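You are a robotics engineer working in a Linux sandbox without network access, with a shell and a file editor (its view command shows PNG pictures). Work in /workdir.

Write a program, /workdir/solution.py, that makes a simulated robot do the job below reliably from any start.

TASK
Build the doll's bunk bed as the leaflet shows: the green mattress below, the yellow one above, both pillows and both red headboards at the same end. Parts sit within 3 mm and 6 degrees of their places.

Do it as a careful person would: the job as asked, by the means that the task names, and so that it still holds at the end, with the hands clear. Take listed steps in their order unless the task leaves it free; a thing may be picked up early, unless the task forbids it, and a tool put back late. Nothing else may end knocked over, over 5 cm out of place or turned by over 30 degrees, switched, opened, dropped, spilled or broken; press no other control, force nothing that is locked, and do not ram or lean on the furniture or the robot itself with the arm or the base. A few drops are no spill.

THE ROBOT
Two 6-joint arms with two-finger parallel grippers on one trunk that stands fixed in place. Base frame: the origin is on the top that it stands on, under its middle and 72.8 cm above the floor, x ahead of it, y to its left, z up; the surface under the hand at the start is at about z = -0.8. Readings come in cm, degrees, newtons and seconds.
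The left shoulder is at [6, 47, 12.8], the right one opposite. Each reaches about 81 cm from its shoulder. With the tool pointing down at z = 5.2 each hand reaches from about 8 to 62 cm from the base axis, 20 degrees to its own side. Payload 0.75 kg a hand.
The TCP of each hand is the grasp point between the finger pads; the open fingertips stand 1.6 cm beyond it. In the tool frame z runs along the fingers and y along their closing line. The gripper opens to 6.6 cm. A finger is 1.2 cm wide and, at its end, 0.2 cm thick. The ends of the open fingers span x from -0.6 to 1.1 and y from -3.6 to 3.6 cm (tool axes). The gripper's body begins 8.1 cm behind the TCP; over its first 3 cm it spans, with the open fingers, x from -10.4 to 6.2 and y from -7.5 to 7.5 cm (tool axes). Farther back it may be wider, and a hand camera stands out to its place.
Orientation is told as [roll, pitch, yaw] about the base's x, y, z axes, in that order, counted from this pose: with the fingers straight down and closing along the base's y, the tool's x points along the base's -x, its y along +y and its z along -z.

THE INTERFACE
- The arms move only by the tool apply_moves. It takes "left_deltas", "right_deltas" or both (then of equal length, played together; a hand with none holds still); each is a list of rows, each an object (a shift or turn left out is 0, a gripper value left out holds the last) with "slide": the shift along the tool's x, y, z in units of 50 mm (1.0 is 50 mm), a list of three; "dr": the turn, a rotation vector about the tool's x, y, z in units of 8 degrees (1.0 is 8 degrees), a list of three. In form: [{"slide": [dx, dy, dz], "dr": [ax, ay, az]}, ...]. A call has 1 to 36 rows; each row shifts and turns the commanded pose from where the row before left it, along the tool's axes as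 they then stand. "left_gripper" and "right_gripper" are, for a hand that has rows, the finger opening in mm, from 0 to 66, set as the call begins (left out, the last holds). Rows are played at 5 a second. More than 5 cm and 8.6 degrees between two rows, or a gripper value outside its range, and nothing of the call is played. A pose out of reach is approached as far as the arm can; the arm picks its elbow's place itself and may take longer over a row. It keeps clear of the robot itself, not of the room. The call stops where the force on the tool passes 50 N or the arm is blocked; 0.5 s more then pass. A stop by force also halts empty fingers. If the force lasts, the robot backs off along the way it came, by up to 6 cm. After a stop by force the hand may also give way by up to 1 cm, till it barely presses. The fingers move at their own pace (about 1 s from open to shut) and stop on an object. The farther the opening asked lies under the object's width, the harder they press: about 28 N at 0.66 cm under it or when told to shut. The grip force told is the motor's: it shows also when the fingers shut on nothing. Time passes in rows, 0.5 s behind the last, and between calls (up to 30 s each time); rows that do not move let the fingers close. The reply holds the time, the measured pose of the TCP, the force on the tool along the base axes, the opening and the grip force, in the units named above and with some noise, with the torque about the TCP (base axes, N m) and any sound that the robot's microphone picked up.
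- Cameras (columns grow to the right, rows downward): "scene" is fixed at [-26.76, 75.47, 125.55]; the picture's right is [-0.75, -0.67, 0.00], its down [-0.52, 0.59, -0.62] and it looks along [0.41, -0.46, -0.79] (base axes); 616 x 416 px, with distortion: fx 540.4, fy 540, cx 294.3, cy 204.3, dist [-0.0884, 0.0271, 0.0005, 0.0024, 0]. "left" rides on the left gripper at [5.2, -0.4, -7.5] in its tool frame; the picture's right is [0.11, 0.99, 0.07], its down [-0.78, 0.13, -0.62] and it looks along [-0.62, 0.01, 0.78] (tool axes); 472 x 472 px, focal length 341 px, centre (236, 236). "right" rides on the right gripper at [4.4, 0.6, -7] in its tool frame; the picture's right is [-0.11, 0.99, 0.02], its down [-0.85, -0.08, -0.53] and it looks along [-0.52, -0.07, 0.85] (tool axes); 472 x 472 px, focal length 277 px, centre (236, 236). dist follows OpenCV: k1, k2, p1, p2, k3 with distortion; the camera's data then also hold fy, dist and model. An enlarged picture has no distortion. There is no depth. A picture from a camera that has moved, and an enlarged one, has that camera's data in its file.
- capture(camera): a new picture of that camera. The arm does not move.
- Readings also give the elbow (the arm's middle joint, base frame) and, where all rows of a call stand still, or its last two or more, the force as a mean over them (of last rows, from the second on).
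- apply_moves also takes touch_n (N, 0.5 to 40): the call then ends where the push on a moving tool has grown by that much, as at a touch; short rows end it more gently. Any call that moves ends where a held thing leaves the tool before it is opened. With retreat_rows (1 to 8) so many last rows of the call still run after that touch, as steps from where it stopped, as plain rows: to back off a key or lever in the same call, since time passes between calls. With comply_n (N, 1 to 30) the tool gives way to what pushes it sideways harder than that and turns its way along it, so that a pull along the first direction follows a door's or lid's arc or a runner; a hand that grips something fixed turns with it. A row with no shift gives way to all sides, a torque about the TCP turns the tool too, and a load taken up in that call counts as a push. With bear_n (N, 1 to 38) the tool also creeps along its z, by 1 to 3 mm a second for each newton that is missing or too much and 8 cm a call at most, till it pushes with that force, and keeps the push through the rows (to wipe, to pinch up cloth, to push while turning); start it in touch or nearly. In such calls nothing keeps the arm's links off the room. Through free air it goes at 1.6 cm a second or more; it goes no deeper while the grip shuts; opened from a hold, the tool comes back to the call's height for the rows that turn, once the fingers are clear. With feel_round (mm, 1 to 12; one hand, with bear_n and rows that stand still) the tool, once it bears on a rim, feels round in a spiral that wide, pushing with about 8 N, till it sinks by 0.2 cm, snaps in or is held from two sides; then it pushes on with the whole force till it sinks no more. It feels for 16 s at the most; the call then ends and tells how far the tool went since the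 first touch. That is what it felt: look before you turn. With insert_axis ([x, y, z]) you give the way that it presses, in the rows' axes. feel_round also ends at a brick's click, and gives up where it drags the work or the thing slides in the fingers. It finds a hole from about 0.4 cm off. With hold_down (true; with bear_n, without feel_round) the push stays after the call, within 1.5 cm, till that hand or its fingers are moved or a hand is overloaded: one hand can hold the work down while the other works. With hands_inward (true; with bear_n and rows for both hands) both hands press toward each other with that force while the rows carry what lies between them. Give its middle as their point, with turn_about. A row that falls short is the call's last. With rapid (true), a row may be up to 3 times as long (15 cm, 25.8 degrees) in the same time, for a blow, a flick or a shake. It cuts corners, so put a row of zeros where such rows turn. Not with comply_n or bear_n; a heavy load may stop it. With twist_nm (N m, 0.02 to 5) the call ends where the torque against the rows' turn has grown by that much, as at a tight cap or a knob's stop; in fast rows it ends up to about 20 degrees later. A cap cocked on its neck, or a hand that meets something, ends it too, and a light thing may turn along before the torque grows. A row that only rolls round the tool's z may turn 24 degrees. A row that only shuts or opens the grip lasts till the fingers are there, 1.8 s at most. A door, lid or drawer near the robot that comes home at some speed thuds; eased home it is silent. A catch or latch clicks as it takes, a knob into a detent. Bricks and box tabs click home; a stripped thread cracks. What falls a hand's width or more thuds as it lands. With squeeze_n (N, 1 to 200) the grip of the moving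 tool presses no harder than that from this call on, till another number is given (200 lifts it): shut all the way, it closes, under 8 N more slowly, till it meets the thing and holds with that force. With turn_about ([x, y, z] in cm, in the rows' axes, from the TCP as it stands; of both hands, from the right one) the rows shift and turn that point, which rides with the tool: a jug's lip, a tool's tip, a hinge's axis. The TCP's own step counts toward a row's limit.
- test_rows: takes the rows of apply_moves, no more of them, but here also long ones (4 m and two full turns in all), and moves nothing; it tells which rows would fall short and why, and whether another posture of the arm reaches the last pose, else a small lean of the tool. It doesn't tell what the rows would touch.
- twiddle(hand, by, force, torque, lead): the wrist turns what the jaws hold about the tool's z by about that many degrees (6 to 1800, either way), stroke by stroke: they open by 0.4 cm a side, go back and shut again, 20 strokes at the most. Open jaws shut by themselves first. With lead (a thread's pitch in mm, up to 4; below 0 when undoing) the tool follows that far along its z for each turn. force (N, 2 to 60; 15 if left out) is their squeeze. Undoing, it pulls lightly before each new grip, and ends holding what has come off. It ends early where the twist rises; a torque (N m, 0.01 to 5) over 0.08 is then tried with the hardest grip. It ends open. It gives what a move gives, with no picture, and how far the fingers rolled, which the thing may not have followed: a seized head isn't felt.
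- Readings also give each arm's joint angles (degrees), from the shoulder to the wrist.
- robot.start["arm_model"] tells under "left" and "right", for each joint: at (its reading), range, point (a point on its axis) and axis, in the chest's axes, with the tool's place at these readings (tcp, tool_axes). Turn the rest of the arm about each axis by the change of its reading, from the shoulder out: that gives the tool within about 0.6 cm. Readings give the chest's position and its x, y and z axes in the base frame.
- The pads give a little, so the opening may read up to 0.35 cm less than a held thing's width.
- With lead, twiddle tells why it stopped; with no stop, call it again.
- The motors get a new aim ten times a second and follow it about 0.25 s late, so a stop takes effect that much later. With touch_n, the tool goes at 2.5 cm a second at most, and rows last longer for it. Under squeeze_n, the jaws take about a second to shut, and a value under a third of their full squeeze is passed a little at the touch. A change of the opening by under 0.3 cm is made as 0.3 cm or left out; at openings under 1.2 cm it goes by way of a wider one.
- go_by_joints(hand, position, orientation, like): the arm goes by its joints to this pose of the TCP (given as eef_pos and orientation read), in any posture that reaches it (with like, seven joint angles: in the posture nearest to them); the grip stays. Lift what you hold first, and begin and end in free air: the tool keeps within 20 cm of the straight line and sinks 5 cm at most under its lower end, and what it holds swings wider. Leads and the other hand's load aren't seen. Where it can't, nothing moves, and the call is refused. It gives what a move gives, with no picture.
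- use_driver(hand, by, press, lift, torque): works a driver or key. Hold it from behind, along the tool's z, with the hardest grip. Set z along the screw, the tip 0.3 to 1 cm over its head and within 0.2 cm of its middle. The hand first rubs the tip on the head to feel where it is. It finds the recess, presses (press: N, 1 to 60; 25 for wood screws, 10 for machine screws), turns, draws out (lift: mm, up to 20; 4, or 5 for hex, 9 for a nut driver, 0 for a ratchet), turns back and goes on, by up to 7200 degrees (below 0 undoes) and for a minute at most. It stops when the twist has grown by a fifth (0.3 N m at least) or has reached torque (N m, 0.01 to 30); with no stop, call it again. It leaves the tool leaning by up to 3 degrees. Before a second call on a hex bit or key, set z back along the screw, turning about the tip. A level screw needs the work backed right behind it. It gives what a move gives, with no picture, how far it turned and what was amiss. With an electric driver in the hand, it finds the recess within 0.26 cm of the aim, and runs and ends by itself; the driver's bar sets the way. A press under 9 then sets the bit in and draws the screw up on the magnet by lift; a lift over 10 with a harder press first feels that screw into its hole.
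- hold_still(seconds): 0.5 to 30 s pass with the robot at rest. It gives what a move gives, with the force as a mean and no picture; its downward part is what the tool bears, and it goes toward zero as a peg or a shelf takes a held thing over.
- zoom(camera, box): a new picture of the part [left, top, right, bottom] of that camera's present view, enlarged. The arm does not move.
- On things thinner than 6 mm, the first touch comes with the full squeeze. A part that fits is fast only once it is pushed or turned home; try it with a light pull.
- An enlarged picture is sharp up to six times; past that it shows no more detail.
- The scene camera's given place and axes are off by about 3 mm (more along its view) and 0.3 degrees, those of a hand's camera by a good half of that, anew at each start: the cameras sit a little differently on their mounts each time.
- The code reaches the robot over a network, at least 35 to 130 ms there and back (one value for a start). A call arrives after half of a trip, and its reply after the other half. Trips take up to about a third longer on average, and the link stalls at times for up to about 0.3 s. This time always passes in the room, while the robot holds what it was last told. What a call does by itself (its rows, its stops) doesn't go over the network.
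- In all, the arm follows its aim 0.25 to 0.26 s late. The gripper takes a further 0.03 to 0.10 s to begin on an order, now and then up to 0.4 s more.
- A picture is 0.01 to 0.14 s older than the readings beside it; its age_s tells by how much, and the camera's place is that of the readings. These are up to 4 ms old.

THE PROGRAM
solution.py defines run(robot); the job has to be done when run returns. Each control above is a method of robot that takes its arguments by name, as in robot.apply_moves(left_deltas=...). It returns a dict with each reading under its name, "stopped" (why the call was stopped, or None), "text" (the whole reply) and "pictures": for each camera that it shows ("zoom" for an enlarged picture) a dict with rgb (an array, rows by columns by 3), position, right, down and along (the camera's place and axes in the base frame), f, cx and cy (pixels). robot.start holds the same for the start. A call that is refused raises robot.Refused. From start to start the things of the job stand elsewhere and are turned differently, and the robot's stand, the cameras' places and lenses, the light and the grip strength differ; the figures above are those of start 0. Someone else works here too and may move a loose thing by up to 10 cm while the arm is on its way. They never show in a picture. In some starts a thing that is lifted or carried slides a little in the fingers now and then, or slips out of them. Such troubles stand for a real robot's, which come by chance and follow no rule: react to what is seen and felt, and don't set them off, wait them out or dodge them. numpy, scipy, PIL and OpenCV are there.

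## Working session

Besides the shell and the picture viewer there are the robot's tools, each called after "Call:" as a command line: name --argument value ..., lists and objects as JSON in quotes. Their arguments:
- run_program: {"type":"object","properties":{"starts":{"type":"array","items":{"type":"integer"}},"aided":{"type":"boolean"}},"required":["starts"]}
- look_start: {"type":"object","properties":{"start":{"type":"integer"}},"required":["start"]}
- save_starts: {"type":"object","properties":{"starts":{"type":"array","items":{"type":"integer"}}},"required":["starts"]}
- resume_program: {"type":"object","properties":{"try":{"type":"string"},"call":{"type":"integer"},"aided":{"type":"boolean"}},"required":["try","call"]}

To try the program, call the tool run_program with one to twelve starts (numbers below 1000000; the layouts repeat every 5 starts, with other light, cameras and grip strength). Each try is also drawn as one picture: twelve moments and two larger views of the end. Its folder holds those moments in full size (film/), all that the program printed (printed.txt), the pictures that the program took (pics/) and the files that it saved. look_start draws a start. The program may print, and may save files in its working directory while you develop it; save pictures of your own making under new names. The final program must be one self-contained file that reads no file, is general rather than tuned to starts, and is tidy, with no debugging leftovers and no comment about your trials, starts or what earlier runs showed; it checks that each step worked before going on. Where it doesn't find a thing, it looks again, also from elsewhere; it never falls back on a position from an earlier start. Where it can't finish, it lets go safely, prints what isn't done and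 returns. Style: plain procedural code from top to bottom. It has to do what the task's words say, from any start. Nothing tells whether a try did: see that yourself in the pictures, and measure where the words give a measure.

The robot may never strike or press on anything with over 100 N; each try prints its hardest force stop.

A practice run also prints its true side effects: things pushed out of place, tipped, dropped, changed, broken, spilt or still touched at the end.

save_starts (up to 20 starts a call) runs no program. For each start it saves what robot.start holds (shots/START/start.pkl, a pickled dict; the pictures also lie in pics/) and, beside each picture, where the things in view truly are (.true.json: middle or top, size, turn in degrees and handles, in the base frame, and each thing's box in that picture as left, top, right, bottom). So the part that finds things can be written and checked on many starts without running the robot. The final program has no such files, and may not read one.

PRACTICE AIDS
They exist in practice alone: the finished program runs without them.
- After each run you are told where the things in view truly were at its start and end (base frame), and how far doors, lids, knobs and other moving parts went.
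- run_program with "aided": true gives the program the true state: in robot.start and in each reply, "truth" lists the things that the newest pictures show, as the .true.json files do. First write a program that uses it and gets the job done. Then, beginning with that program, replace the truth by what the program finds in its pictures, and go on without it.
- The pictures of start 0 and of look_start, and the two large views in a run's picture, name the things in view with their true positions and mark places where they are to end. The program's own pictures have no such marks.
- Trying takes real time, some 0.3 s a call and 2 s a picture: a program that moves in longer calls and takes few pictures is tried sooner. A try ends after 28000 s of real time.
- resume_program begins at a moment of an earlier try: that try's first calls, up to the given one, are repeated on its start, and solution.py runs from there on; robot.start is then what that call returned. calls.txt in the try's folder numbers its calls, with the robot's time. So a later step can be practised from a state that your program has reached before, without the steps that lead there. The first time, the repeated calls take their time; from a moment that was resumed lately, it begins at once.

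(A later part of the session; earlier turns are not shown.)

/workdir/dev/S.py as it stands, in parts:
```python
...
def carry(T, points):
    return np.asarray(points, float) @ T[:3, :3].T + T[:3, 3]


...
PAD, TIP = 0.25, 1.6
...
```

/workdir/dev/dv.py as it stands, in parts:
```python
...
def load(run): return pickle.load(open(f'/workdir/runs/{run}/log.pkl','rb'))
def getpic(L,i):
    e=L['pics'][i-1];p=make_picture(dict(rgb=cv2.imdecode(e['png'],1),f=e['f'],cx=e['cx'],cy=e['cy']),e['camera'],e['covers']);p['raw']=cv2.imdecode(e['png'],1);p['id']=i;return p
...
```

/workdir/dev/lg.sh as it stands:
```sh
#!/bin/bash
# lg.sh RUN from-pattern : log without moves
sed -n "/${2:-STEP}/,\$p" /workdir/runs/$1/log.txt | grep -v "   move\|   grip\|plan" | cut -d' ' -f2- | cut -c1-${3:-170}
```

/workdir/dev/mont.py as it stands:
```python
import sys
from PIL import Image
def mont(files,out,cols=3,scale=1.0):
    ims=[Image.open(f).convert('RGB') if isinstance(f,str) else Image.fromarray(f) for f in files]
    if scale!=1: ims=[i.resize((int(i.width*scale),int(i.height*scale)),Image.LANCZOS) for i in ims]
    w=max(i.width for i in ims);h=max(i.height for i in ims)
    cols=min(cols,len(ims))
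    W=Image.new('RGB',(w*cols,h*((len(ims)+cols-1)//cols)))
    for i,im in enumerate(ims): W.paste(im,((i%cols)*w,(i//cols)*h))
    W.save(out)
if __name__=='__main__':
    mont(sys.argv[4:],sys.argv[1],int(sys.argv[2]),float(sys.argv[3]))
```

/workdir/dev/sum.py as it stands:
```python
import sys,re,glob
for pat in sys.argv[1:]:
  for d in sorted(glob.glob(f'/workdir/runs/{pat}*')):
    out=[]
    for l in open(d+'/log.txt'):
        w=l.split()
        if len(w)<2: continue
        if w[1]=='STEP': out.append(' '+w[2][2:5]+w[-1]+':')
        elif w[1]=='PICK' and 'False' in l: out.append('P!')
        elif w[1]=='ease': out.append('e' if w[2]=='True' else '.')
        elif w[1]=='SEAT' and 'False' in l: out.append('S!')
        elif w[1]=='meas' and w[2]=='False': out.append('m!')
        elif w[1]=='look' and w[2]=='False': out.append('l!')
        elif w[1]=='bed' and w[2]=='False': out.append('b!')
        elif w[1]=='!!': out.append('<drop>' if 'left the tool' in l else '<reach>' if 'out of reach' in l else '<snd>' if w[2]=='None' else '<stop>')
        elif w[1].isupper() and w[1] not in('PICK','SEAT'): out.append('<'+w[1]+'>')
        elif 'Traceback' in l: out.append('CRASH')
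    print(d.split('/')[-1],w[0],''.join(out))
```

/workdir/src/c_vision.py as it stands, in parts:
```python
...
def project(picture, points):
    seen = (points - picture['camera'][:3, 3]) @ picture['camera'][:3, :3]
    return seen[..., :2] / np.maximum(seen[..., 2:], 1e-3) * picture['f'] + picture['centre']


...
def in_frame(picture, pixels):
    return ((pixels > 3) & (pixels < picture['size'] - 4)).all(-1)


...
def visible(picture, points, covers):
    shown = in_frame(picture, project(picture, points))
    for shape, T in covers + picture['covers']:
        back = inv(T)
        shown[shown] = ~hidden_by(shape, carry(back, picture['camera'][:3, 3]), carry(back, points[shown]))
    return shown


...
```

Call:
run_program --starts '[40,41,42,43,44,45]'

```text
start 40: the program ran to its end; ended at 756 s after 495 calls; force stops 0; side effects: none; picture: runs/027_start40/film.png
truly, at the start (base frame, cm): bed post middle [39.1, 31.5, 4.9], turned 72.0 degrees; bed post middle [39.4, 27.8, 4.9], turned 76.0 degrees; bed post middle [39.8, 24.1, 4.9], turned 6.0 degrees; bed post middle [40.1, 20.3, 4.9], turned -174.0 degrees; upper bunk frame middle [30.9, 23.9, 2.3], turned -95.0 degrees; bed slat middle [23.9, -13.3, 1.1], turned 90.0 degrees; bed slat middle [24.4, -17.9, 1.1], turned -55.0 degrees; bed slat middle [24.8, -22.6, 1.1], turned -85.0 degrees; green mattress middle [20.0, 24.1, 1.3], turned -85.0 degrees; yellow mattress middle [28.8, -30.2, 1.3], turned 5.0 degrees; guard rail middle [37.3, -15.3, 2.3], turned 95.0 degrees; bunk ladder middle [39.3, -26.9, 7.0], turned -85.0 degrees; lower bunk frame middle [25.8, 2.5, 2.9], turned -85.0 degrees; blue work board middle [32.8, 3.1, 0.6], turned -85.0 degrees; leaflet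 middle [55.8, 43.9, 12.5], turned -85.0 degrees
truly, at the end (base frame, cm): bed post middle [29.9, -4.9, 6.4], turned 20.0 degrees; bed post middle [22.9, -5.5, 6.4], turned 30.0 degrees; bed post middle [28.5, 10.4, 6.4], turned -18.0 degrees; bed post middle [21.6, 9.8, 6.4], turned 162.0 degrees; upper bunk frame middle [25.7, 2.5, 12.1], turned -85.0 degrees; green mattress middle [25.6, 2.4, 3.6], turned -85.0 degrees; yellow mattress middle [25.7, 2.6, 12.2], turned -85.0 degrees; guard rail middle [22.1, 4.6, 12.4], turned 95.0 degrees; bunk ladder middle [22.3, -2.1, 7.0], turned -85.0 degrees; lower bunk frame middle [25.7, 2.5, 2.9], turned -85.0 degrees; blue work board middle [32.8, 3.1, 0.6], turned -85.0 degrees
truly, parts that move: toy crane skip slides from 0 (shut) to 150 (open) mm: -0 at the start, -0 to -0 on the way, -0 at the end

start 41: the program ran to its end; ended at 749 s after 482 calls; force stops 0; side effects: none; picture: runs/027_start41/film.png
truly, at the start (base frame, cm): bed post middle [42.7, 25.9, 5.2], turned -1.0 degrees; bed post middle [42.4, 22.1, 5.2], turned 104.0 degrees; bed post middle [42.1, 18.2, 5.2], turned -67.0 degrees; bed post middle [41.8, 14.4, 5.2], turned -43.0 degrees; upper bunk frame middle [33.8, 21.0, 2.5], turned 84.0 degrees; bed slat middle [19.5, -16.7, 1.3], turned -95.0 degrees; bed slat middle [19.1, -21.5, 1.3], turned 85.0 degrees; bed slat middle [18.7, -26.3, 1.3], turned 85.0 degrees; green mattress middle [22.1, 21.8, 1.5], turned -95.0 degrees; yellow mattress middle [21.5, -34.8, 1.5], turned -5.0 degrees; guard rail middle [32.7, -21.2, 2.5], turned 85.0 degrees; bunk ladder middle [32.6, -33.3, 7.4], turned -95.0 degrees; lower bunk frame middle [24.1, -1.1,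 3.1], turned -95.0 degrees; blue work board middle [31.4, -1.7, 0.8], turned -95.0 degrees; leaflet middle [61.0, 34.6, 12.6], turned -95.0 degrees
truly, at the end (base frame, cm): bed post middle [27.1, -9.1, 6.8], turned -36.0 degrees; bed post middle [21.1, 7.2, 6.8], turned 70.0 degrees; bed post middle [28.2, 6.6, 6.8], turned -79.0 degrees; bed post middle [19.9, -8.6, 6.8], turned -77.0 degrees; upper bunk frame middle [24.1, -0.9, 12.6], turned -94.0 degrees; green mattress middle [24.1, -1.1, 3.8], turned -94.0 degrees; yellow mattress middle [24.2, -1.0, 12.7], turned -94.0 degrees; guard rail middle [20.7, 1.8, 12.9], turned 86.0 degrees; bunk ladder middle [19.8, -5.0, 7.4], turned -94.0 degrees; lower bunk frame middle [24.1, -1.0, 3.1], turned -94.0 degrees; blue work board middle [31.4, -1.7, 0.8], turned -95.0 degrees
truly, parts that move: toy crane skip slides from 0 (shut) to 150 (open) mm: -0 at the start, -0 to -0 on the way, -0 at the end

start 42: the program ran to its end; ended at 1163 s after 796 calls; force stops 0; side effects: none; picture: runs/027_start42/film.png
truly, at the start (base frame, cm): bed post middle [41.7, 30.2, 5.5], turned -162.0 degrees; bed post middle [41.7, 26.3, 5.5], turned 8.0 degrees; bed post middle [41.7, 22.4, 5.5], turned 38.0 degrees; bed post middle [41.7, 18.5, 5.5], turned -100.0 degrees; upper bunk frame middle [33.2, 25.0, 2.8], turned 82.0 degrees; bed slat middle [21.5, -14.9, 1.5], turned 90.0 degrees; bed slat middle [21.5, -19.8, 1.5], turned 139.0 degrees; bed slat middle [21.5, -24.7, 1.5], turned -90.0 degrees; green mattress middle [21.1, 24.4, 1.7], turned -90.0 degrees; yellow mattress middle [24.9, -33.0, 1.7], turned 0.0 degrees; guard rail middle [35.3, -18.3, 2.8], turned 91.0 degrees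; bunk ladder middle [36.2, -30.6, 7.7], turned -90.0 degrees; lower bunk frame middle [25.0, 1.3, 3.4], turned -90.0 degrees; blue work board middle [32.3, 1.3, 1.0], turned -90.0 degrees; leaflet middle [59.1, 39.8, 12.8], turned -90.0 degrees
truly, at the end (base frame, cm): bed post middle [21.3, -6.6, 7.1], turned 155.0 degrees; bed post middle [28.8, 9.4, 7.1], turned -22.0 degrees; bed post middle [21.5, 9.5, 7.1], turned 4.0 degrees; bed post middle [28.6, -6.7, 7.1], turned -130.0 degrees; upper bunk frame middle [25.1, 1.4, 13.0], turned -91.0 degrees; green mattress middle [24.9, 1.2, 4.1], turned -91.0 degrees; yellow mattress middle [25.1, 1.4, 13.1], turned -91.0 degrees; guard rail middle [21.5, 4.1, 13.4], turned 89.0 degrees; bunk ladder middle [20.9, -2.9, 7.7], turned -91.0 degrees; lower bunk frame middle [25.0, 1.4, 3.4], turned -91.0 degrees; blue work board middle [32.3, 1.3, 1.0], turned -90.0 degrees

start 43: the program ran to its end; ended at 1013 s after 565 calls; force stops 0; side effects: none; picture: runs/027_start43/film.png
truly, at the start (base frame, cm): bed post middle [40.6, 27.5, 5.7], turned 180.0 degrees; bed post middle [40.3, 23.8, 5.7], turned 103.0 degrees; bed post middle [40.1, 20.0, 5.7], turned -134.0 degrees; bed post middle [39.9, 16.2, 5.7], turned -3.0 degrees; upper bunk frame middle [33.2, 21.2, 3.0], turned 93.0 degrees; bed slat middle [18.7, -14.7, 1.8], turned 87.0 degrees; bed slat middle [18.4, -19.4, 1.8], turned -93.0 degrees; bed slat middle [16.8, -24.5, 1.8], turned -82.0 degrees; green mattress middle [20.4, 23.0, 2.0], turned -93.0 degrees; yellow mattress middle [21.0, -32.3, 2.0], turned -3.0 degrees; guard rail middle [31.7, -18.8, 3.0], turned 87.0 degrees; bunk ladder middle [31.9, -30.6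, 7.8], turned -93.0 degrees; lower bunk frame middle [22.9, 0.7, 3.6], turned -93.0 degrees; blue work board middle [30.0, 0.3, 1.4], turned -93.0 degrees; leaflet middle [58.9, 37.1, 13.2], turned -93.0 degrees; toy crane jib middle [72.2, -4.5, 14.4], turned to 0.0 degrees (shut 0.0, open 90.0)
truly, at the end (base frame, cm): bed post middle [20.2, 8.7, 7.2], turned 140.0 degrees; bed post middle [27.2, 8.2, 7.2], turned 62.0 degrees; bed post middle [26.0, -7.3, 7.2], turned -173.0 degrees; bed post middle [19.1, -6.7, 7.2], turned -15.0 degrees; upper bunk frame middle [23.1, 0.8, 12.8], turned -94.0 degrees; bed slat middle [18.7, -14.7, 1.8], turned 87.0 degrees; bed slat middle [23.5, 5.4, 11.3], turned -94.0 degrees; bed slat middle [33.5, -0.4, 1.6], turned -3.0 degrees; green mattress middle [23.1, 0.6, 4.3], turned -95.0 degrees; yellow mattress middle [21.0, -32.3, 2.0], turned -3.0 degrees; guard rail middle [31.7, -18.8, 3.0], turned 87.0 degrees; bunk ladder middle [31.9, -30.6, 7.8], turned -93.0 degrees; lower bunk frame middle [23.1, 0.7, 3.6], turned -94.0 degrees; blue work board middle [30.0, 0.3, 1.4], turned -93.0 degrees
truly, parts that move: toy crane jib turns from 0 (shut) to 90 (open) degrees: 0 at the start, 0 to 0 on the way, 0 at the end; toy crane skip slides from 0 (shut) to 150 (open) mm: -0 at the start, -0 to -0 on the way, -0 at the end
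Not done: slat, slat, yellow mattress, guard rail, ladder

start 44: the program ran to its end; ended at 2331 s after 1026 calls; force stops 0; side effects: none; picture: runs/027_start44/film.png
truly, at the start (base frame, cm): bed post middle [41.8, 31.2, 5.1], turned -72.0 degrees; bed post middle [41.8, 27.3, 5.1], turned 115.0 degrees; bed post middle [41.7, 23.5, 5.1], turned 89.0 degrees; bed post middle [41.7, 19.6, 5.1], turned 108.0 degrees; upper bunk frame middle [32.5, 27.3, 2.4], turned 86.0 degrees; bed slat middle [21.6, -12.8, 1.2], turned 89.0 degrees; bed slat middle [21.1, -16.9, 1.2], turned -87.0 degrees; bed slat middle [21.4, -22.4, 1.2], turned -91.0 degrees; green mattress middle [21.6, 25.7, 1.4], turned -91.0 degrees; yellow mattress middle [24.7, -30.6, 1.4], turned -1.0 degrees; guard rail middle [35.0, -16.4, 2.4], turned 89.0 degrees; bunk ladder middle [35.7, -28.4, 7.3], turned -91.0 degrees; lower bunk frame middle [25.1, 3.0, 3.0], turned -91.0 degrees; blue work board middle [32.3, 2.9, 0.7], turned -91.0 degrees; leaflet middle [59.5, 41.1, 12.5], turned -91.0 degrees
truly, at the end (base frame, cm): bed post middle [21.5, -4.8, 6.6], turned -122.0 degrees; bed post middle [28.8, 10.9, 6.6], turned 85.0 degrees; bed post middle [21.6, 11.0, 6.6], turned 58.0 degrees; bed post middle [28.6, -4.9, 6.6], turned 78.0 degrees; upper bunk frame middle [25.1, 3.0, 12.4], turned -91.0 degrees; bed slat middle [25.2, 7.8, 10.9], turned -91.0 degrees; green mattress middle [25.1, 2.8, 3.7], turned -91.0 degrees; yellow mattress middle [25.0, 3.1, 12.6], turned -90.0 degrees; guard rail middle [21.6, 5.6, 12.8], turned 89.0 degrees; bunk ladder middle [35.7, -28.4, 7.3], turned -91.0 degrees; lower bunk frame middle [25.1, 3.0, 3.0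], turned -91.0 degrees; blue work board middle [32.3, 2.9, 0.7], turned -91.0 degrees
truly, parts that move: toy crane jib turns from 0 (shut) to 90 (open) degrees: 0 at the start, 0 to 0 on the way, 0 at the end; toy crane crank turns from 0 (shut) to 720 (open) degrees: -0 at the start, -0 to -0 on the way, -0 at the end
Not done: ladder

start 45: the program ran to its end; ended at 770 s after 522 calls; force stops 0; side effects: none; picture: runs/027_start45/film.png
truly, at the start (base frame, cm): bed post middle [39.1, 31.5, 4.9], turned 72.0 degrees; bed post middle [39.4, 27.8, 4.9], turned 76.0 degrees; bed post middle [39.8, 24.1, 4.9], turned 6.0 degrees; bed post middle [40.1, 20.3, 4.9], turned -174.0 degrees; upper bunk frame middle [30.9, 23.9, 2.3], turned -95.0 degrees; bed slat middle [23.9, -13.3, 1.1], turned 90.0 degrees; bed slat middle [24.4, -17.9, 1.1], turned -55.0 degrees; bed slat middle [24.8, -22.6, 1.1], turned -85.0 degrees; green mattress middle [20.0, 24.1, 1.3], turned -85.0 degrees; yellow mattress middle [28.8, -30.2, 1.3], turned 5.0 degrees; guard rail middle [37.3, -15.3, 2.3], turned 95.0 degrees; bunk ladder middle [39.3, -26.9, 7.0], turned -85.0 degrees; lower bunk frame middle [25.8, 2.5, 2.9], turned -85.0 degrees; blue work board middle [32.8, 3.1, 0.6], turned -85.0 degrees; leaflet middle [55.8, 43.9, 12.5], turned -85.0 degrees
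truly, at the end (base frame, cm): bed post middle [29.7, -4.8, 6.4], turned 28.0 degrees; bed post middle [22.7, -5.4, 6.4], turned 31.0 degrees; bed post middle [28.2, 10.5, 6.4], turned -18.0 degrees; bed post middle [21.3, 9.9, 6.4], turned 163.0 degrees; upper bunk frame middle [25.5, 2.6, 12.1], turned -85.0 degrees; green mattress middle [25.6, 2.7, 3.6], turned -85.0 degrees; yellow mattress middle [25.6, 2.5, 12.2], turned -84.0 degrees; guard rail middle [21.8, 4.7, 12.4], turned 95.0 degrees; bunk ladder middle [22.0, -2.0, 7.0], turned -84.0 degrees; lower bunk frame middle [25.5, 2.5, 2.9], turned -85.0 degrees; blue work board middle [32.8, 3.1, 0.6], turned -85.0 degrees
truly, parts that move: toy crane skip slides from 0 (shut) to 150 (open) mm: -0 at the start, -0 to -0 on the way, -0 at the end
```

```bash
cd /workdir && cp -r src /tmp/src_027; python3 dev/sum.py 027; dev/lg.sh 027_start43 "('slat', 'upper frame', (0" 200 | head -40
```

```text
027_start40 [927/105]  gre73:e pos105:e pos138:e pos171:e pos204:e upp241:e sla275:e sla313:e sla351:.e yel396:e gua425:e lad460:e
027_start41 [893/82]  gre70:<drop>e pos99:e pos132:e pos165:e pos197:e upp231:e sla265:e sla299:.e sla346:e yel381:e gua410:e lad444:e
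027_start42 [1512/137]  gre69:<drop>e pos100:e pos132:ee pos181:eS! pos222:e pos256:e upp292:e sla326:..ee sla397:.e sla442:.eee.e....e....<PUTBACK> sla667:e yel700:<drop>e gua729:e lad762:e
027_start43 [1198/168]  gre80:<drop>e pos111:e pos144:e pos179:e pos212:e upp244:e sla281:......m!<FORGET> sla384:...e sla472:<FORGET>l!P! sla475:l!P! sla486:<FORGET>l!P! sla489:<FORGET>l!P! sla498:l!P! sla510:<FORGET>l!P! sla513:<FORGET>l!P! sla552:l!P!
027_start44 [2685/737]  gre91:<drop>e pos124:e pos157:e pos191:e pos226:e upp258:e sla291:.......e sla401:e sla437:.e yel482:<drop>e gua512:e lad552: lad611: lad670: lad729: lad787: lad846: lad905: lad966:
027_start45 [962/105]  gre74:e pos102:e pos136:e pos170:e pos205:e upp238:e sla272:e sla310:.e sla357:.e yel404:<drop>e gua434:..e lad489:e
STEP ('slat', 'upper frame', (0, 0, -1.2)) call 472
FORGET slat [31.06 -17.94 1.96]
  look False #223:0.62,0.14,0.57,0.51,0.21 [0 0 0 0 0 0]
PICK slat False 6.6
STEP ('slat', 'upper frame', (0, 0, -1.2)) call 475
spot slat #227:0.68,0.66,0.66,0.62,0.64 #228:0.61,0.51,0.56,0.66,0.71 #229:0.64,0.48,0.60,0.53,0.63 -> [31 -17.9 2 3.7 34.3 0.1]
  look False #230:0.66,0.73,0.65,0.52,0.19 [-0.26 -0.18 0.97 23.59 -6.27 -7.06]
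PICK slat False 6.6
STEP ('slat', 'upper frame', (0, 0, -1.2)) call 486
FORGET slat [31.8 -17.8 2.67]
  look False #231:0.32,0.37,0.13,0.30,0.10 [0 0 0 0 0 0]
PICK slat False 6.6
STEP ('slat', 'upper frame', (0, 0, -1.2)) call 489
spot slat #235:0.73,0.52,0.62,0.32,0.32 -> [30.7 -18.9 2.6 53.8 -5 170.9]
FORGET slat [30.67 -18.87 2.56]
  look False #236:0.00,0.00,0.70,0.00,0.07 [0 0 0 0 0 0]
PICK slat False 6.6
STEP ('slat', 'upper frame', (0, 0, -1.2)) call 498
spot slat #240:0.57,0.50,0.71,0.71,0.69 #241:0.69,0.64,0.63,0.64,0.61 #242:0.67,0.49,0.62,0.65,0.34 -> [31 -17.9 2 4.2 34.5 0.6]
  look False #243:0.67,0.73,0.14,0.53,0.19 [-0.22 -0.16 0.95 22.46 -4.81 -7.39]
PICK slat False 6.6
STEP ('slat', 'upper frame', (0, 0, -1.2)) call 510
FORGET slat [31.76 -17.81 2.67]
  look False #244:0.35,0.20,0.18,0.32,0.23 [0 0 0 0 0 0]
PICK slat False 6.6
STEP ('slat', 'upper frame', (0, 0, -1.2)) call 513
spot slat #248:0.67,0.63,0.68,0.64,0.63 #249:0.55,0.55,0.61,0.65,0.67 #250:0.20,0.41,0.57,0.55,0.54 ->
spot slat #254:0.46,0.43,0.46,0.45,0.37 #255:0.48,0.47,0.09,0.12,0.46 #256:0.33,0.39,0.42,0.38,0.36 ->
spot slat #258:0.49,0.45,0.43,0.40,0.46 #259:0.45,0.41,0.43,0.43,0.46 ->
spot slat #261:0.29,0.32,0.30,0.22,0.21 ->
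spot slat #263:0.68,0.66,0.69,0.64,0.68 #264:0.46,0.40,0.42,0.44,0.46 #265:0.37,0.41,0.45,0.42,0.38 #266:0.43,0.44,0.42,0.41,0.42 ->
spot slat #268:0.19,0.20,0.17,0.58,0.23 #269:0.76,0.49,0.47,0.69,0.47 -> [30.9 -17.9 2.1 -4.7 30.9 -8.7]
FORGET slat [30.92 -17.85 2.12]
  look False #270:0.16,0.16,0.14,0.18,0.68 [0 0 0 0 0 0]
PICK slat False 6.6
STEP ('slat', 'upper frame', (0, 0, -1.2)) call 552
spot slat #274:0.59,0.57,0.63,0.66,0.66 #275:0.69,0.65,0.67,0.63,0.66 #276:0.67,0.44,0.65,0.21,0.41 -> [30.8 -18 2.4 6.9 34.7 3.2]
  look False #277:0.71,0.68,0.63,0.22,0.22 [0.56 -0.41 -0.2 -3.24 11.53 -9.1]
PICK slat False 6.6
```

```bash
cd /workdir; sed -n '/call 281/,/call 472/p' runs/027_start43/log.txt | grep -v "   move" | cut -d' ' -f2- | sed 's/ reg.*//' | cut -c1-170 | head -42
```

```text
STEP ('slat', 'upper frame', (5, 0, -1.2)) call 281
plan slat (2.4, 'right', 'lean', -10) [72 -79 121 -15 41 79]
plan slat (2.35, 'right', 'lean', -15) [77 -86 130 -23 44 78]
plan slat (4.14, 'right', 'lean', -25) [84 -68 109 -35 52 103]
  look True #152:0.90 [0.13 0.04 0.1 0.59 1.22 0.14]
    grip 0 1.58 31.9
PICK slat True 1.58
  meas True 1.58 #154:69,0.90 n1:0.86 d [0.1 0.2 0 -1.1 -0.2 0.8] off [0.28 0.16 4.14 -0.29 -1.18 -0.28]
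  meas True 1.58 #158:83,0.89 n1:0.91 d [-0.1 0 0 -0.1 -0.1 -0.2] off [-0.08 -0.03 2.33 -0.22 -0.21 -0.22]
  ease False draws 1 [0.01 0.02 1.79] [0.06 0.09 1.26] [0.09 0.14 1.02] [0.04 0.17 0.49] [0 0.18 0.48]
  bed True #164:0.89 [0.02 -0.05 0 0 0 -0.11]
  meas True 1.58 #162:80,0.89 n1:0.89 d [0 0 0 0 -0.3 0] off [0.09 0.01 2.3 -0.46 -0.37 -0.15]
  ease False draws 5 [-0.04 0.05 1.94] [0.02 0.1 1.22] [0.03 0.16 0.46] [0 0.17 0.46]
  meas True 1.58 #166:82,0.89 n1:0.85 d [0.1 0 0 -0.3 -0.6 -0.2] off [-0.03 -0.04 2.3 -0.72 -0.12 -0.2]
  ease False draws 2 [0.02 -0.01 1.85] [0 -0.02 1.07] [-0.02 0.03 0.43] [-0.02 0.03 0.43]
  meas True 1.58 #170:83,0.87 n1:0.89 d [0 0 0.1 0.4 0.1 0.4] off [0.12 0.19 2.37 0.2 -0.01 -0.19]
  ease False draws 4 [-0.05 0.03 1.83] [-0.06 0 1.2] [-0.05 0.05 0.43] [-0.05 0.05 0.43]
  meas True 1.58 #174:83,0.88 n1:0.79 d [0 0 0.1 -1 -4.5 -1.7] off [0.05 -0.04 2.27 -4.35 -0.48 1.97]
  ease False draws 7 [0.02 -0.02 1.67] [-0.03 0.05 1.43] [-0.02 0.06 1.23] [0.03 0.11 0.51] [0.03 0.11 0.46]
  meas True 1.58 #178:79,0.88 n1:0.84 d [0.1 0 0 0.9 1.5 1.7] off [0.06 0.24 2.29 1.5 0.44 -1.61]
  ease False draws 4 [0.04 0.04 1.78] [-0.08 0.12 1.33] [-0.08 0.13 1.25] [-0.1 0.14 0.7] [-0.1 0.14 0.69]
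  meas True 1.58 #182:76,0.85 n29:0.83 d [0.3 -0.1 -0.1 -0.5 -15 0.1] off [-0.15 -0.17 4.21 -15.19 -0.45 0.63]
  meas False
FORGET slat [21.53 2.6 8.71]
    grip 2.4 2.45 0.0
STEP ('slat', 'upper frame', (5, 0, -1.2)) call 384
spot slat #188:0.26,0.30,0.30,0.33,0.36 ->
    grip 6.6 6.6 0.1
spot slat #190:0.57,0.50,0.67,0.71,0.69 #191:0.67,0.67,0.68,0.63,0.65 #192:0.69,0.50,0.60,0.61,0.48 -> [31.1 -17.9 2 3.8 34.4 0]
plan slat (2.46, 'right', 'lean', -10) [72 -79 121 -15 41 79]
plan slat (4.14, 'right', 'lean', -25) [84 -68 109 -35 52 103]
plan slat (3.78, 'right', 'lean', -20) [44 -39 65 7 100 122]
  look True #193:0.92 [0.14 0.03 0.09 0.43 -2.31 0.07]
    grip 0 1.58 32.0
PICK slat True 1.58
  bed True #194:0.86 [-0.05 0.06 0 0 0 0.27]
  meas True 1.58 #195:78,0.85 n1:0.85 d [0 0 0 -0.1 -0.7 -0.2] off [0.01 0.03 4.16 -0.74 -0.24 0.44]
  meas True 1.58 #199:75,0.86 n1:0.87 d [0 0 0 0 1.3 0.3] off [0.22 0.06 2.41 1.35 -0.24 -0.29]
  ease False draws 2 [0.04 -0.01 1.84] [-0.09 0.01 0.86] [-0.32 0.03 0.54] [-0.49 0.06 0.54]
  meas True 1.58 #203:83,0.88 n1:0.84 d [0 0 0 -0.2 0.6 0] off [-0.07 0.12 2.32 0.55 -0.34 0.44]
  ease False draws 3 [-0.05 -0.03 1.96] [-0.21 -0.06 1.61] [-0.38 -0.01 1.6]
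  meas True 1.58 #207:83,0.89 n1:0.84 d [0 0 0.1 -0.5 1 -0.1] off [-0.02 -0.01 2.16 0.78 -0.33 -0.03]
```

```bash
cd /workdir; python3 dev/dv.py 027_start43 3 1 166 167 182 183 190 188;  sed -n '/#178/,/call 384/p' runs/027_start43/log.txt | cut -d' ' -f2- | cut -c1-170
```

```text
  meas True 1.58 #178:79,0.88 n1:0.84 d [0.1 0 0 0.9 1.5 1.7] off [0.06 0.24 2.29 1.5 0.44 -1.61] reg [-0.01 -0.02 0.08]
    move r [23 5.9 16.5] [23 5.9 14.7] miss [-0.18 0.02 0.09] [0.1 -0.1 0] F [4.4, 17.4, 3.0] t 583.9
    move r [23 5.9 16.5] [23 5.9 14.7] miss [0.11 -0.14 0.11] [0.2 -0.2 0.1] F [3.8, 13.0, 0.9] t 586.5
    move r [23 5.9 16.5] [23 5.9 14.7] miss [0.06 0.15 -0.17] [-0.3 0 -0.2] F [5.2, 17.8, 3.4] t 589.1
    move r [23 5.9 16.5] [23 5.9 14.7] miss [0.04 -0.04 -0.08] [0 -0.2 0] F [3.8, 17.6, 3.6] t 591.8
  ease False draws 4 [0.04 0.04 1.78] [-0.08 0.12 1.33] [-0.08 0.13 1.25] [-0.1 0.14 0.7] [-0.1 0.14 0.69]
    move r [23.2 6 15] miss [0.1 0 0.1] [0.1 -0.1 0.3] F [-3.4, -15.7, -4.0] t 598.5
    move r [23 5 16.9] [22.9 5.3 16.9] [23 5.8 16.9] miss [0.14 -0.09 0.07] [0 -0.1 0.2] F [-4.0, -13.7, -4.3] t 601.5
  meas True 1.58 #182:76,0.85 n29:0.83 d [0.3 -0.1 -0.1 -0.5 -15 0.1] off [-0.15 -0.17 4.21 -15.19 -0.45 0.63] reg [0.03 0.01 0.03]
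    move r [23.4 5.8 16.8] [23.4 5.8 15] miss [-1.27 -2.93 -4.9] [-11.9 4.5 -0.1] F [4.1, 10.4, 20.1] t 607.2
  meas False
FORGET slat [21.53 2.6 8.71]
    grip 2.4 2.45 0.0
    move r [21.8 1.2 12.9] miss [0.22 -0.25 -1.57] [-1.9 0.6 0] F [2.8, 9.1, -0.2] t 612.3
STEP ('slat', 'upper frame', (5, 0, -1.2)) call 384
```

View /workdir/pics/m.png

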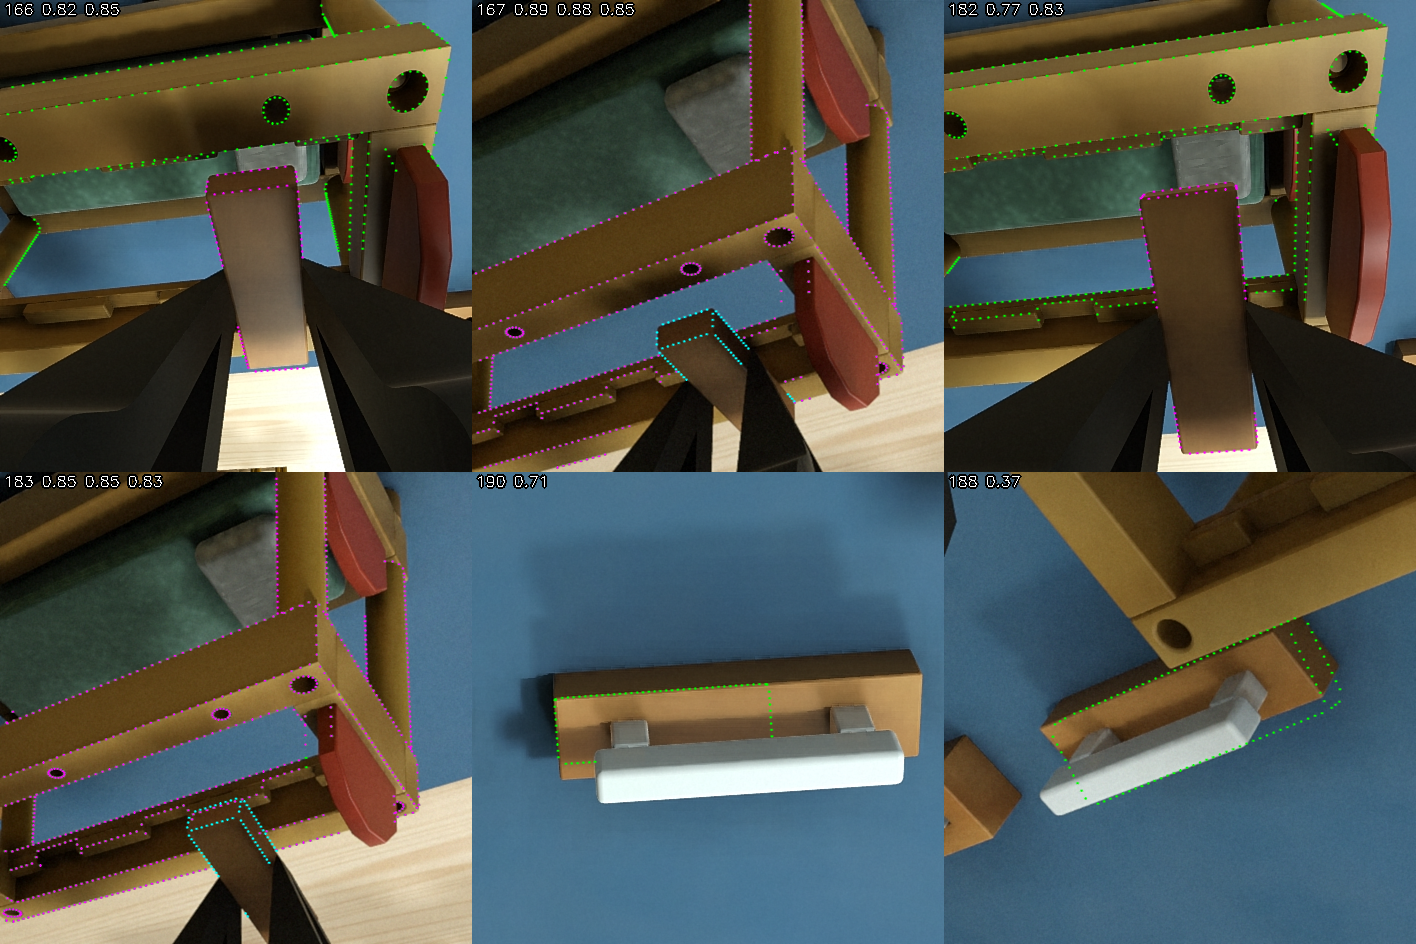

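```bash
cd /workdir; sed -n '/call 181/,/call 222/p' runs/027_start42/log.txt | grep -v "plan" | cut -d' ' -f2- | sed 's/ reg.*//' | cut -c1-150 | tail -11; sed -n '/call 442/,/call 667/p' runs/027_start42/log.txt | grep -v "   move\|  bed" | cut -d' ' -f2- | sed 's/ reg.*//' | cut -c1-150 | head -18; grep "spot ladder" runs/027_start44/log.txt | head -3 | cut -c1-200
```

```text
    move l [29 9.6 9.4] miss [0.22 -0.03 0.27] [0 0 0.2] F [1.1, -1.3, 11.8] t 388.2
  ease True draws 5 [0 -0.02 1.47] [0.01 0.06 1]
  bed True #109:0.86 [0.06 -0.11 0 0 0 -0.21]
  meas True 1.22 #107:72,0.86 n1:0.80 d [-0.1 0.1 0 -0.5 -0.8 0.1] off [0.15 -0.17 0.01 -0.34 -0.9 0.35]
    grip 3.77 3.72 0.1
    move l [29 9.4 13.1] miss [0.05 -0.05 -0.09] [0 0 0.1] F [0.4, 1.1, -4.4] t 394.1
    grip 6.6 6.59 0.1
    move l [29 9.4 17.3] miss [0.06 0.04 0.02] [0.2 0 0.3] F [-0.6, -0.3, -4.4] t 398.6
    move l [29.1 9.4 21.3] miss [0.12 0.03 -0.01] [-0.1 0.2 0] F [-5.1, 7.7, -4.9] t 401.2
SEAT post False #111:0.54,0.70,0.67 [0.2 -0.14 -0.08 -0.69 -0.59 0.36]
STEP ('post', 'lower frame', (8.2, -3.7, 3.6)) call 222
STEP ('slat', 'upper frame', (-5, 0, -1.2)) call 442
plan slat (1.9, 'right', 'lean', -5) [66 -71 112 -5 38 66]
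  look True #229:0.90 [0.04 -0.15 0.65 0.5 -2.5 0.18]
    grip 0 1.65 33.1
PICK slat True 1.65
  meas True 1.65 #231:67,0.89 n29:0.84 d [0 -0.2 -0.3 -2.4 1.5 0] off [-0.11 -0.07 4.29 1.58 -2.3 0.2]
  meas True 1.65 #235:70,0.87 n1:0.80 d [0 0 0 1 -0.1 0.2] off [0.03 -0.04 2.25 -0.27 1.2 -0.15]
  ease False draws 2 [-0.04 0.01 1.96] [-0.08 0 1.16] [-0.08 0.06 0.41] [-0.08 0.06 0.4]
  meas True 1.65 #239:69,0.86 n1:0.74 d [0.1 0 0 -0.7 -1.7 -0.1] off [0.07 -0.01 2.33 -1.66 -0.58 0.2]
  ease True draws 3 [0 0.02 1.87] [-0.01 0.02 0.93] [-0.03 -0.01 0.02]
  meas True 1.65 #243:72,0.81 n29:0.77 d [0.5 0.1 -0.2 0.9 -7.4 -1.2] off [0.1 0.4 0.11 -7.41 0.81 1.63]
  meas True 1.65 #247:85,0.87 n29:0.86 d [-0.5 -0.1 0.2 -0.5 7.1 1.1] off [0.07 -0.2 2.1 7.15 -0.34 -1.24]
  ease True draws 3 [-0.02 -0.02 2.11] [-0.02 -0.09 1.06] [0.01 -0.17 0.12]
  meas True 1.65 #251:73,0.88 n29:0.70 d [-0.2 0.1 -0.2 -0.7 -7.2 -1.2] off [0.09 -0.27 0.18 -7.04 -0.66 1.51]
  meas True 1.65 #255:75,0.86 n29:0.82 d [0.3 -0.1 0.2 0.5 6.7 1.3] off [-0.04 0.35 2.24 6.7 0.43 -1.58]
  ease True draws 2 [-0.02 0.02 1.87] [-0.05 0.04 1.07] [-0.01 -0.01 0.14]
  meas True 1.65 #259:71,0.87 n29:0.74 d [0.5 0 -0.1 -0.2 -7.5 -1.3] off [0.09 0.38 0.11 -7.61 -0.33 1.78]
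  meas True 1.65 #263:84,0.87 n29:0.81 d [-0.5 0 0.1 0.5 5.3 0.4] off [-0.03 -0.35 2.3 5.05 0.62 -0.59]
[171/36] spot ladder #23:0.11,0.10,0.10,0.11,0.11 ->
[197/47] spot ladder #30:0.09,0.10,0.09,0.07,0.10 ->
[227/60] spot ladder #38:0.09,0.09,0.09,0.08,0.09 #39:0.17,0.17,0.10,0.17,0.17 ->
```

```bash
cd /workdir; python3 dev/dv.py 027_start42 3 1 111 112 229 235 243 244 247 248 251; cp pics/m.png pics/m1.png; python3 dev/dv.py 027_start44 3 -1 23 30 39
```

```text
(no output)
```

View /workdir/pics/m1.png

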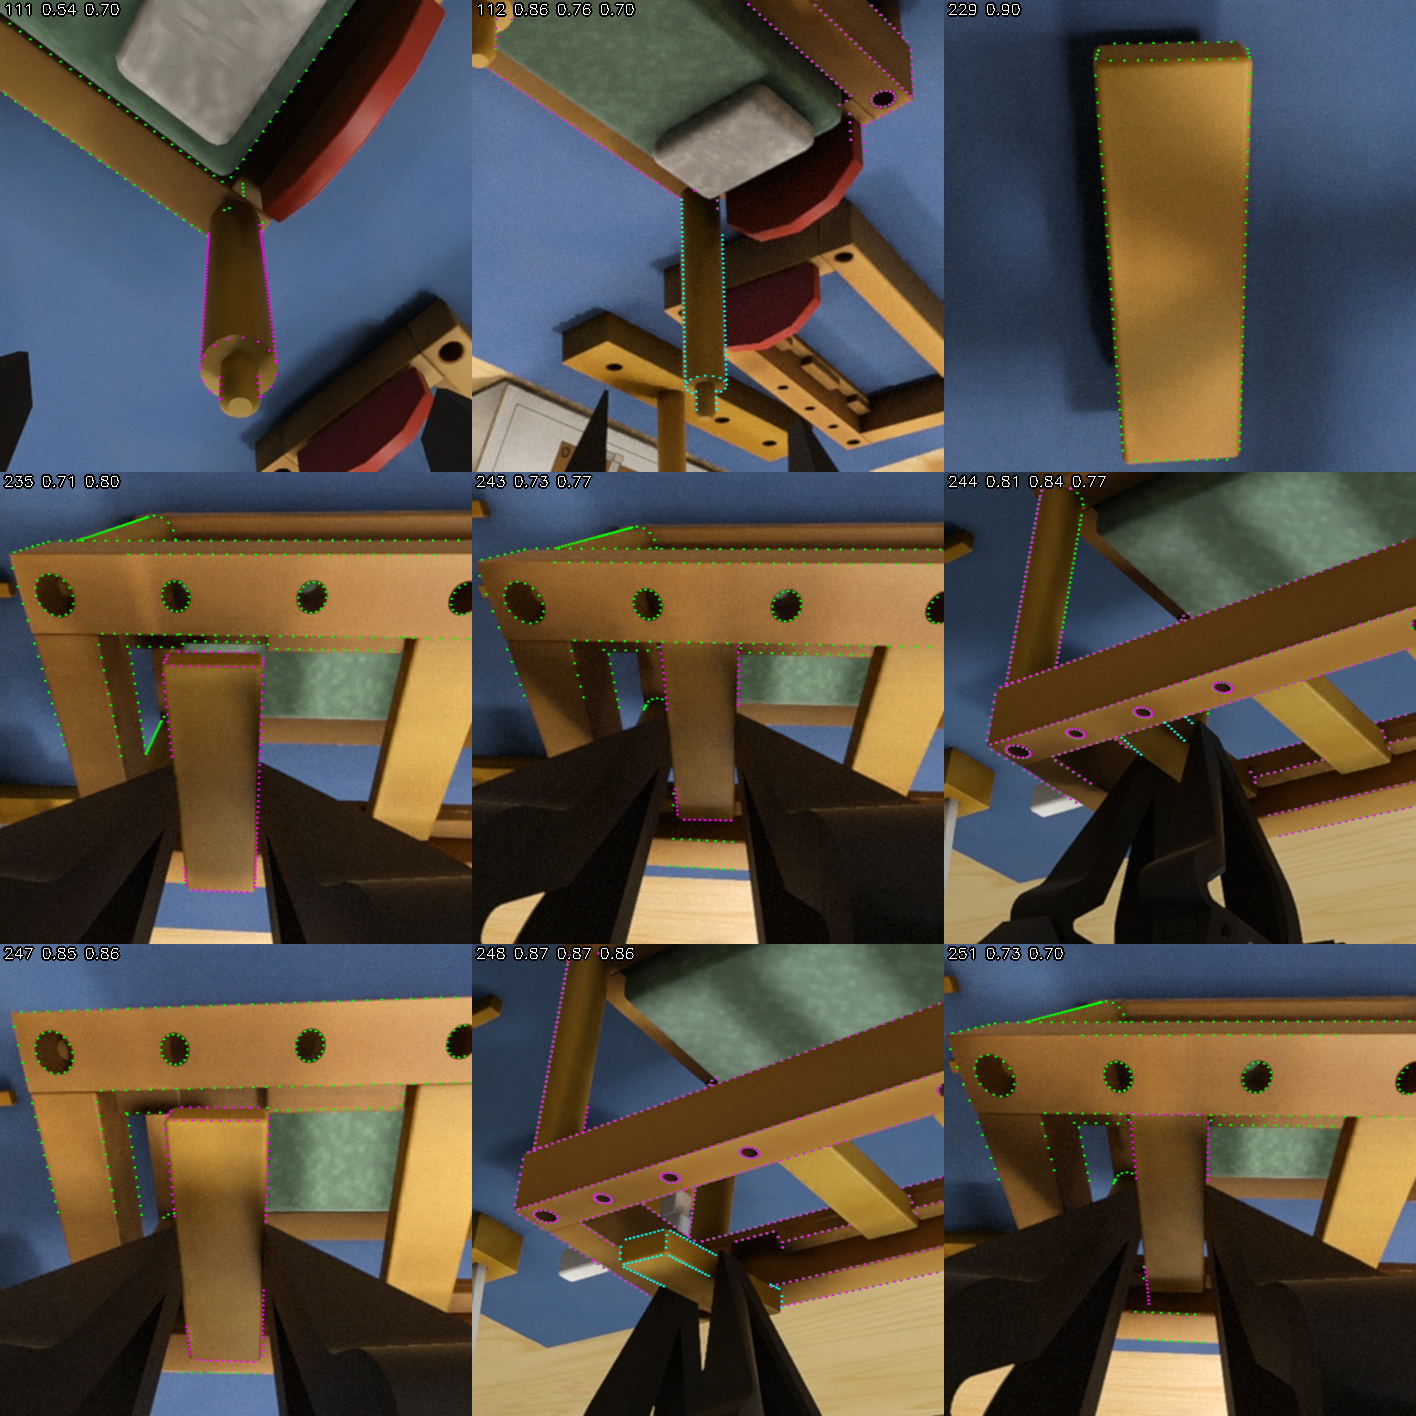

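View /workdir/pics/m.png

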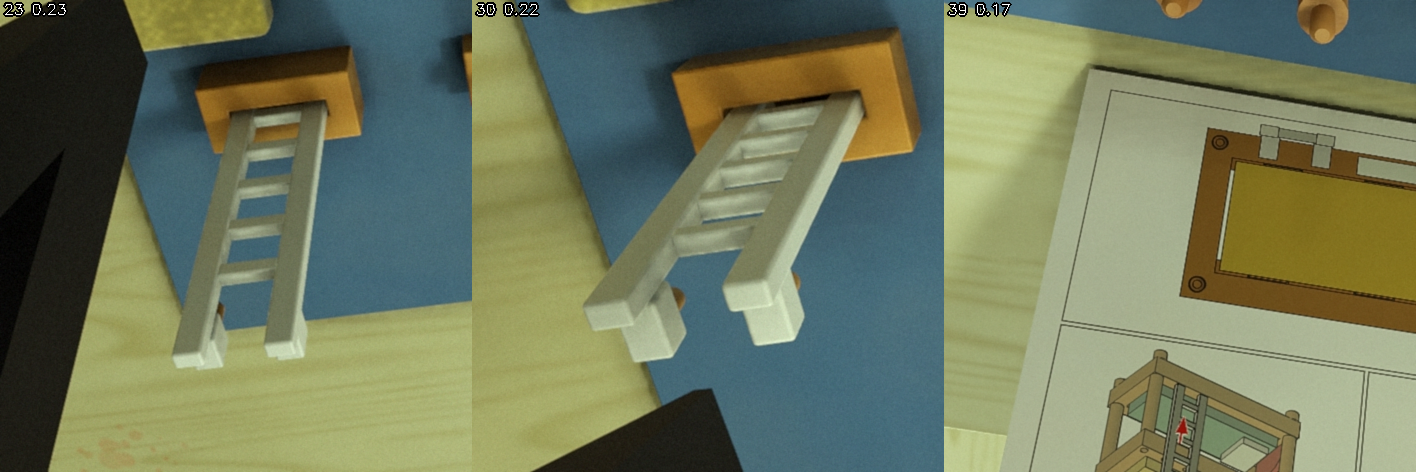

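```bash
cd /workdir/dev && cat > col5.py <<'E'
from dv import *
import glob
def kind_of(L,sh):
    for k,s in L['job']['shapes'].items():
        if len(s['boxes'])==len(sh['boxes']) and s['colours'][0]==sh['colours'][0] and (len(s['rods'])==len(sh['rods']) or 'frame' in k): return k
out={}
for run in '023_start0 023_start4 024_start8 024_start9 025_start3 025_start6 025_start7 025_start10 027_start40 027_start41 027_start42 027_start43 027_start44 027_start45'.split():
    L=load(run)
    for e in L['pics']:
        side='left' if norm((e['covers'][0][1]-e['camera'])[:3,3])<12 else 'right'
        D=out.setdefault((run,side),{})
        wide=abs(e['f']-L['job']['arms'][side]['f'])<1
        f=max(e['fits'],key=lambda f:f['score']) if e['fits'] else None
        ok=f and f['score']>.75 and f['about'] is None and len(f['ids'])==1
        if not ok and not (wide and e['id']<60): continue
        p=getpic(L,e['id'])
        if wide and e['id']<60:
            tool=e['covers'][side=='right'][1];op=2*e['covers'][side=='right'][0]['boxes'][0,2]
            P=carry(tool,[(PAD+.3*b+dx,sg*(op/2+t*b),TIP-b) for b in np.arange(1,4,.1) for sg in(-1,1) for dx,t in((.2,0),(.5,.1),(.5,.2))])
            uv=project(p,P);uv=uv[in_frame(p,uv)].astype(int)
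            D.setdefault('finger',[]).append(np.median(p['rgb'][uv[:,1],uv[:,0]],0))
        if ok:
            k=kind_of(L,f['shape']);sh=f['shape'];s=carry(f['T'],sh['spots']);v=visible(p,s,[(sh,f['T'])]+f['covers']);u,w=project(p,s[v]).round().astype(int).T
            for c in set(sh['colours'][v]): D.setdefault((k,str(c)),[]).append(p['rgb'][w,u][sh['colours'][v]==c])
            if k=='lower frame' and e['id']<36:
                P=carry(f['T'],[(x,y,-3.1) for x in np.arange(-9,9.1,1) for y in(-7,-8,6)]);v=visible(p,P,[(sh,f['T'])]);u,w=project(p,P[v]).round().astype(int).T
                D.setdefault('board',[]).append(p['rgb'][w,u])
pickle.dump(out,open('col5.pkl','wb'))
E
python3 col5.py; cat > a.py <<'E'
import pickle,numpy as np
out=pickle.load(open('col5.pkl','rb'))
def wg(a):
    r,g,b=np.log(np.vstack(a)+6).T;return '%5.2f %5.2f'%(np.median(r-b),np.median(g-(r+b)/2))
print('             finger       white        board        wood       green       yellow')
for (run,side),D in out.items():
    W=[a for k in D if k[1]=='white' for a in D[k]]
    print(run[9:].ljust(2),side[0],'%3d'%np.mean(D['finger']),*[wg(a) if a else ' '*11 for a in(D['finger'],W,D['board'],D[('lower frame','wood')],D.get(('green mattress','green')),D.get(('yellow mattress','yellow')))],sep=' | ')
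E
python3 a.py
```

```text
             finger       white        board        wood       green       yellow
0  | l |  45 |  0.35  0.04 |  0.04 -0.01 | -0.42 -0.01 |  0.74  0.10 | -0.00  0.13 |            
0  | r |  39 |  0.35  0.02 |  0.11 -0.01 | -0.41 -0.01 |  0.64  0.07 |             |  0.71  0.17
4  | l |  34 |  0.31  0.03 |  0.10 -0.00 | -0.36  0.04 |  0.95 -0.02 |  0.01  0.15 |            
4  | r |  22 |  0.42  0.07 |  0.22  0.01 | -0.30  0.04 |  0.86 -0.04 |             |  1.00  0.28
8  | l |  29 |  0.39  0.03 |  0.03  0.04 | -0.48  0.05 |  0.75  0.10 | -0.05  0.21 |            
8  | r |  33 |  0.32  0.08 |  0.12  0.05 | -0.47  0.04 |  0.61  0.06 |             |  0.89  0.31
9  | l |  34 |  0.23  0.05 |  0.04  0.01 | -0.39  0.02 |  0.80  0.01 | -0.03  0.18 |            
9  | r |  23 |  0.32  0.04 |  0.10  0.00 | -0.34 -0.00 |  0.76 -0.02 |             |  0.95  0.29
3  | l |  35 |  0.35  0.07 | -0.01  0.02 | -0.42  0.03 |  0.79  0.06 | -0.01  0.17 |            
3  | r |  37 |  0.35  0.04 |  0.13 -0.00 | -0.37  0.01 |  0.73  0.03 |             |  0.75  0.16
6  | l |  62 |  0.41  0.00 |  0.08  0.03 | -0.27 -0.01 |  0.90  0.05 |  0.17  0.17 |            
6  | r |  42 |  0.52  0.06 |  0.24  0.03 | -0.29 -0.01 |  0.81  0.03 |             |  0.95  0.21
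7  | l |  41 |  0.22  0.04 | -0.03 -0.04 | -0.59  0.03 |  0.85  0.11 | -0.09  0.13 |            
7  | r |  24 |  0.12 -0.01 |  0.07 -0.05 | -0.51  0.02 |  0.76  0.06 |             |  0.75  0.11
10 | l |  37 |  0.07  0.06 |  0.03  0.05 | -0.45  0.01 |  0.80  0.19 | -0.05  0.20 |            
10 | r |  26 |  0.28  0.04 |  0.11  0.04 | -0.41  0.01 |  0.71  0.16 |             |  0.82  0.30
40 | l |  35 |  0.20  0.04 |  0.05  0.07 | -0.45  0.10 |  0.92  0.26 | -0.03  0.20 |            
40 | r |  28 |  0.48  0.03 |  0.22  0.08 | -0.36  0.09 |  0.90  0.22 |             |  0.83  0.31
41 | l |  30 |  0.29 -0.02 |  0.09 -0.00 | -0.40  0.04 |  0.87  0.03 | -0.01  0.16 |            
41 | r |  22 |  0.18  0.08 |  0.01  0.01 | -0.51  0.05 |  0.66  0.02 |             |  0.72  0.23
42 | l |  25 |  0.35  0.05 |  0.06  0.03 | -0.55 -0.01 |  0.99  0.19 |  0.02  0.21 |            
42 | r |  29 |  0.35  0.07 |  0.15  0.01 | -0.50 -0.03 |  0.88  0.12 |             |  0.95  0.25
43 | l |  35 |  0.23  0.02 | -0.01  0.04 | -0.60  0.09 |  0.83  0.18 | -0.14  0.22 |            
43 | r |  28 |  0.29  0.08 |  0.00  0.05 | -0.62  0.10 |  0.69  0.16 |             |  0.96  0.41
44 | l |  27 |  0.39  0.09 |  0.08  0.11 | -0.50  0.13 |  0.92  0.24 | -0.02  0.26 |            
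44 | r |  24 |  0.35  0.07 |  0.19  0.05 | -0.48  0.13 |  0.84  0.21 |             |  0.91  0.40
45 | l |  38 |  0.58  0.07 |  0.17  0.04 | -0.31  0.02 |  0.95  0.16 |  0.12  0.20 |            
45 | r |  28 |  0.32  0.02 |  0.14  0.07 | -0.37  0.04 |  0.74  0.14 |             |  0.68  0.20
```

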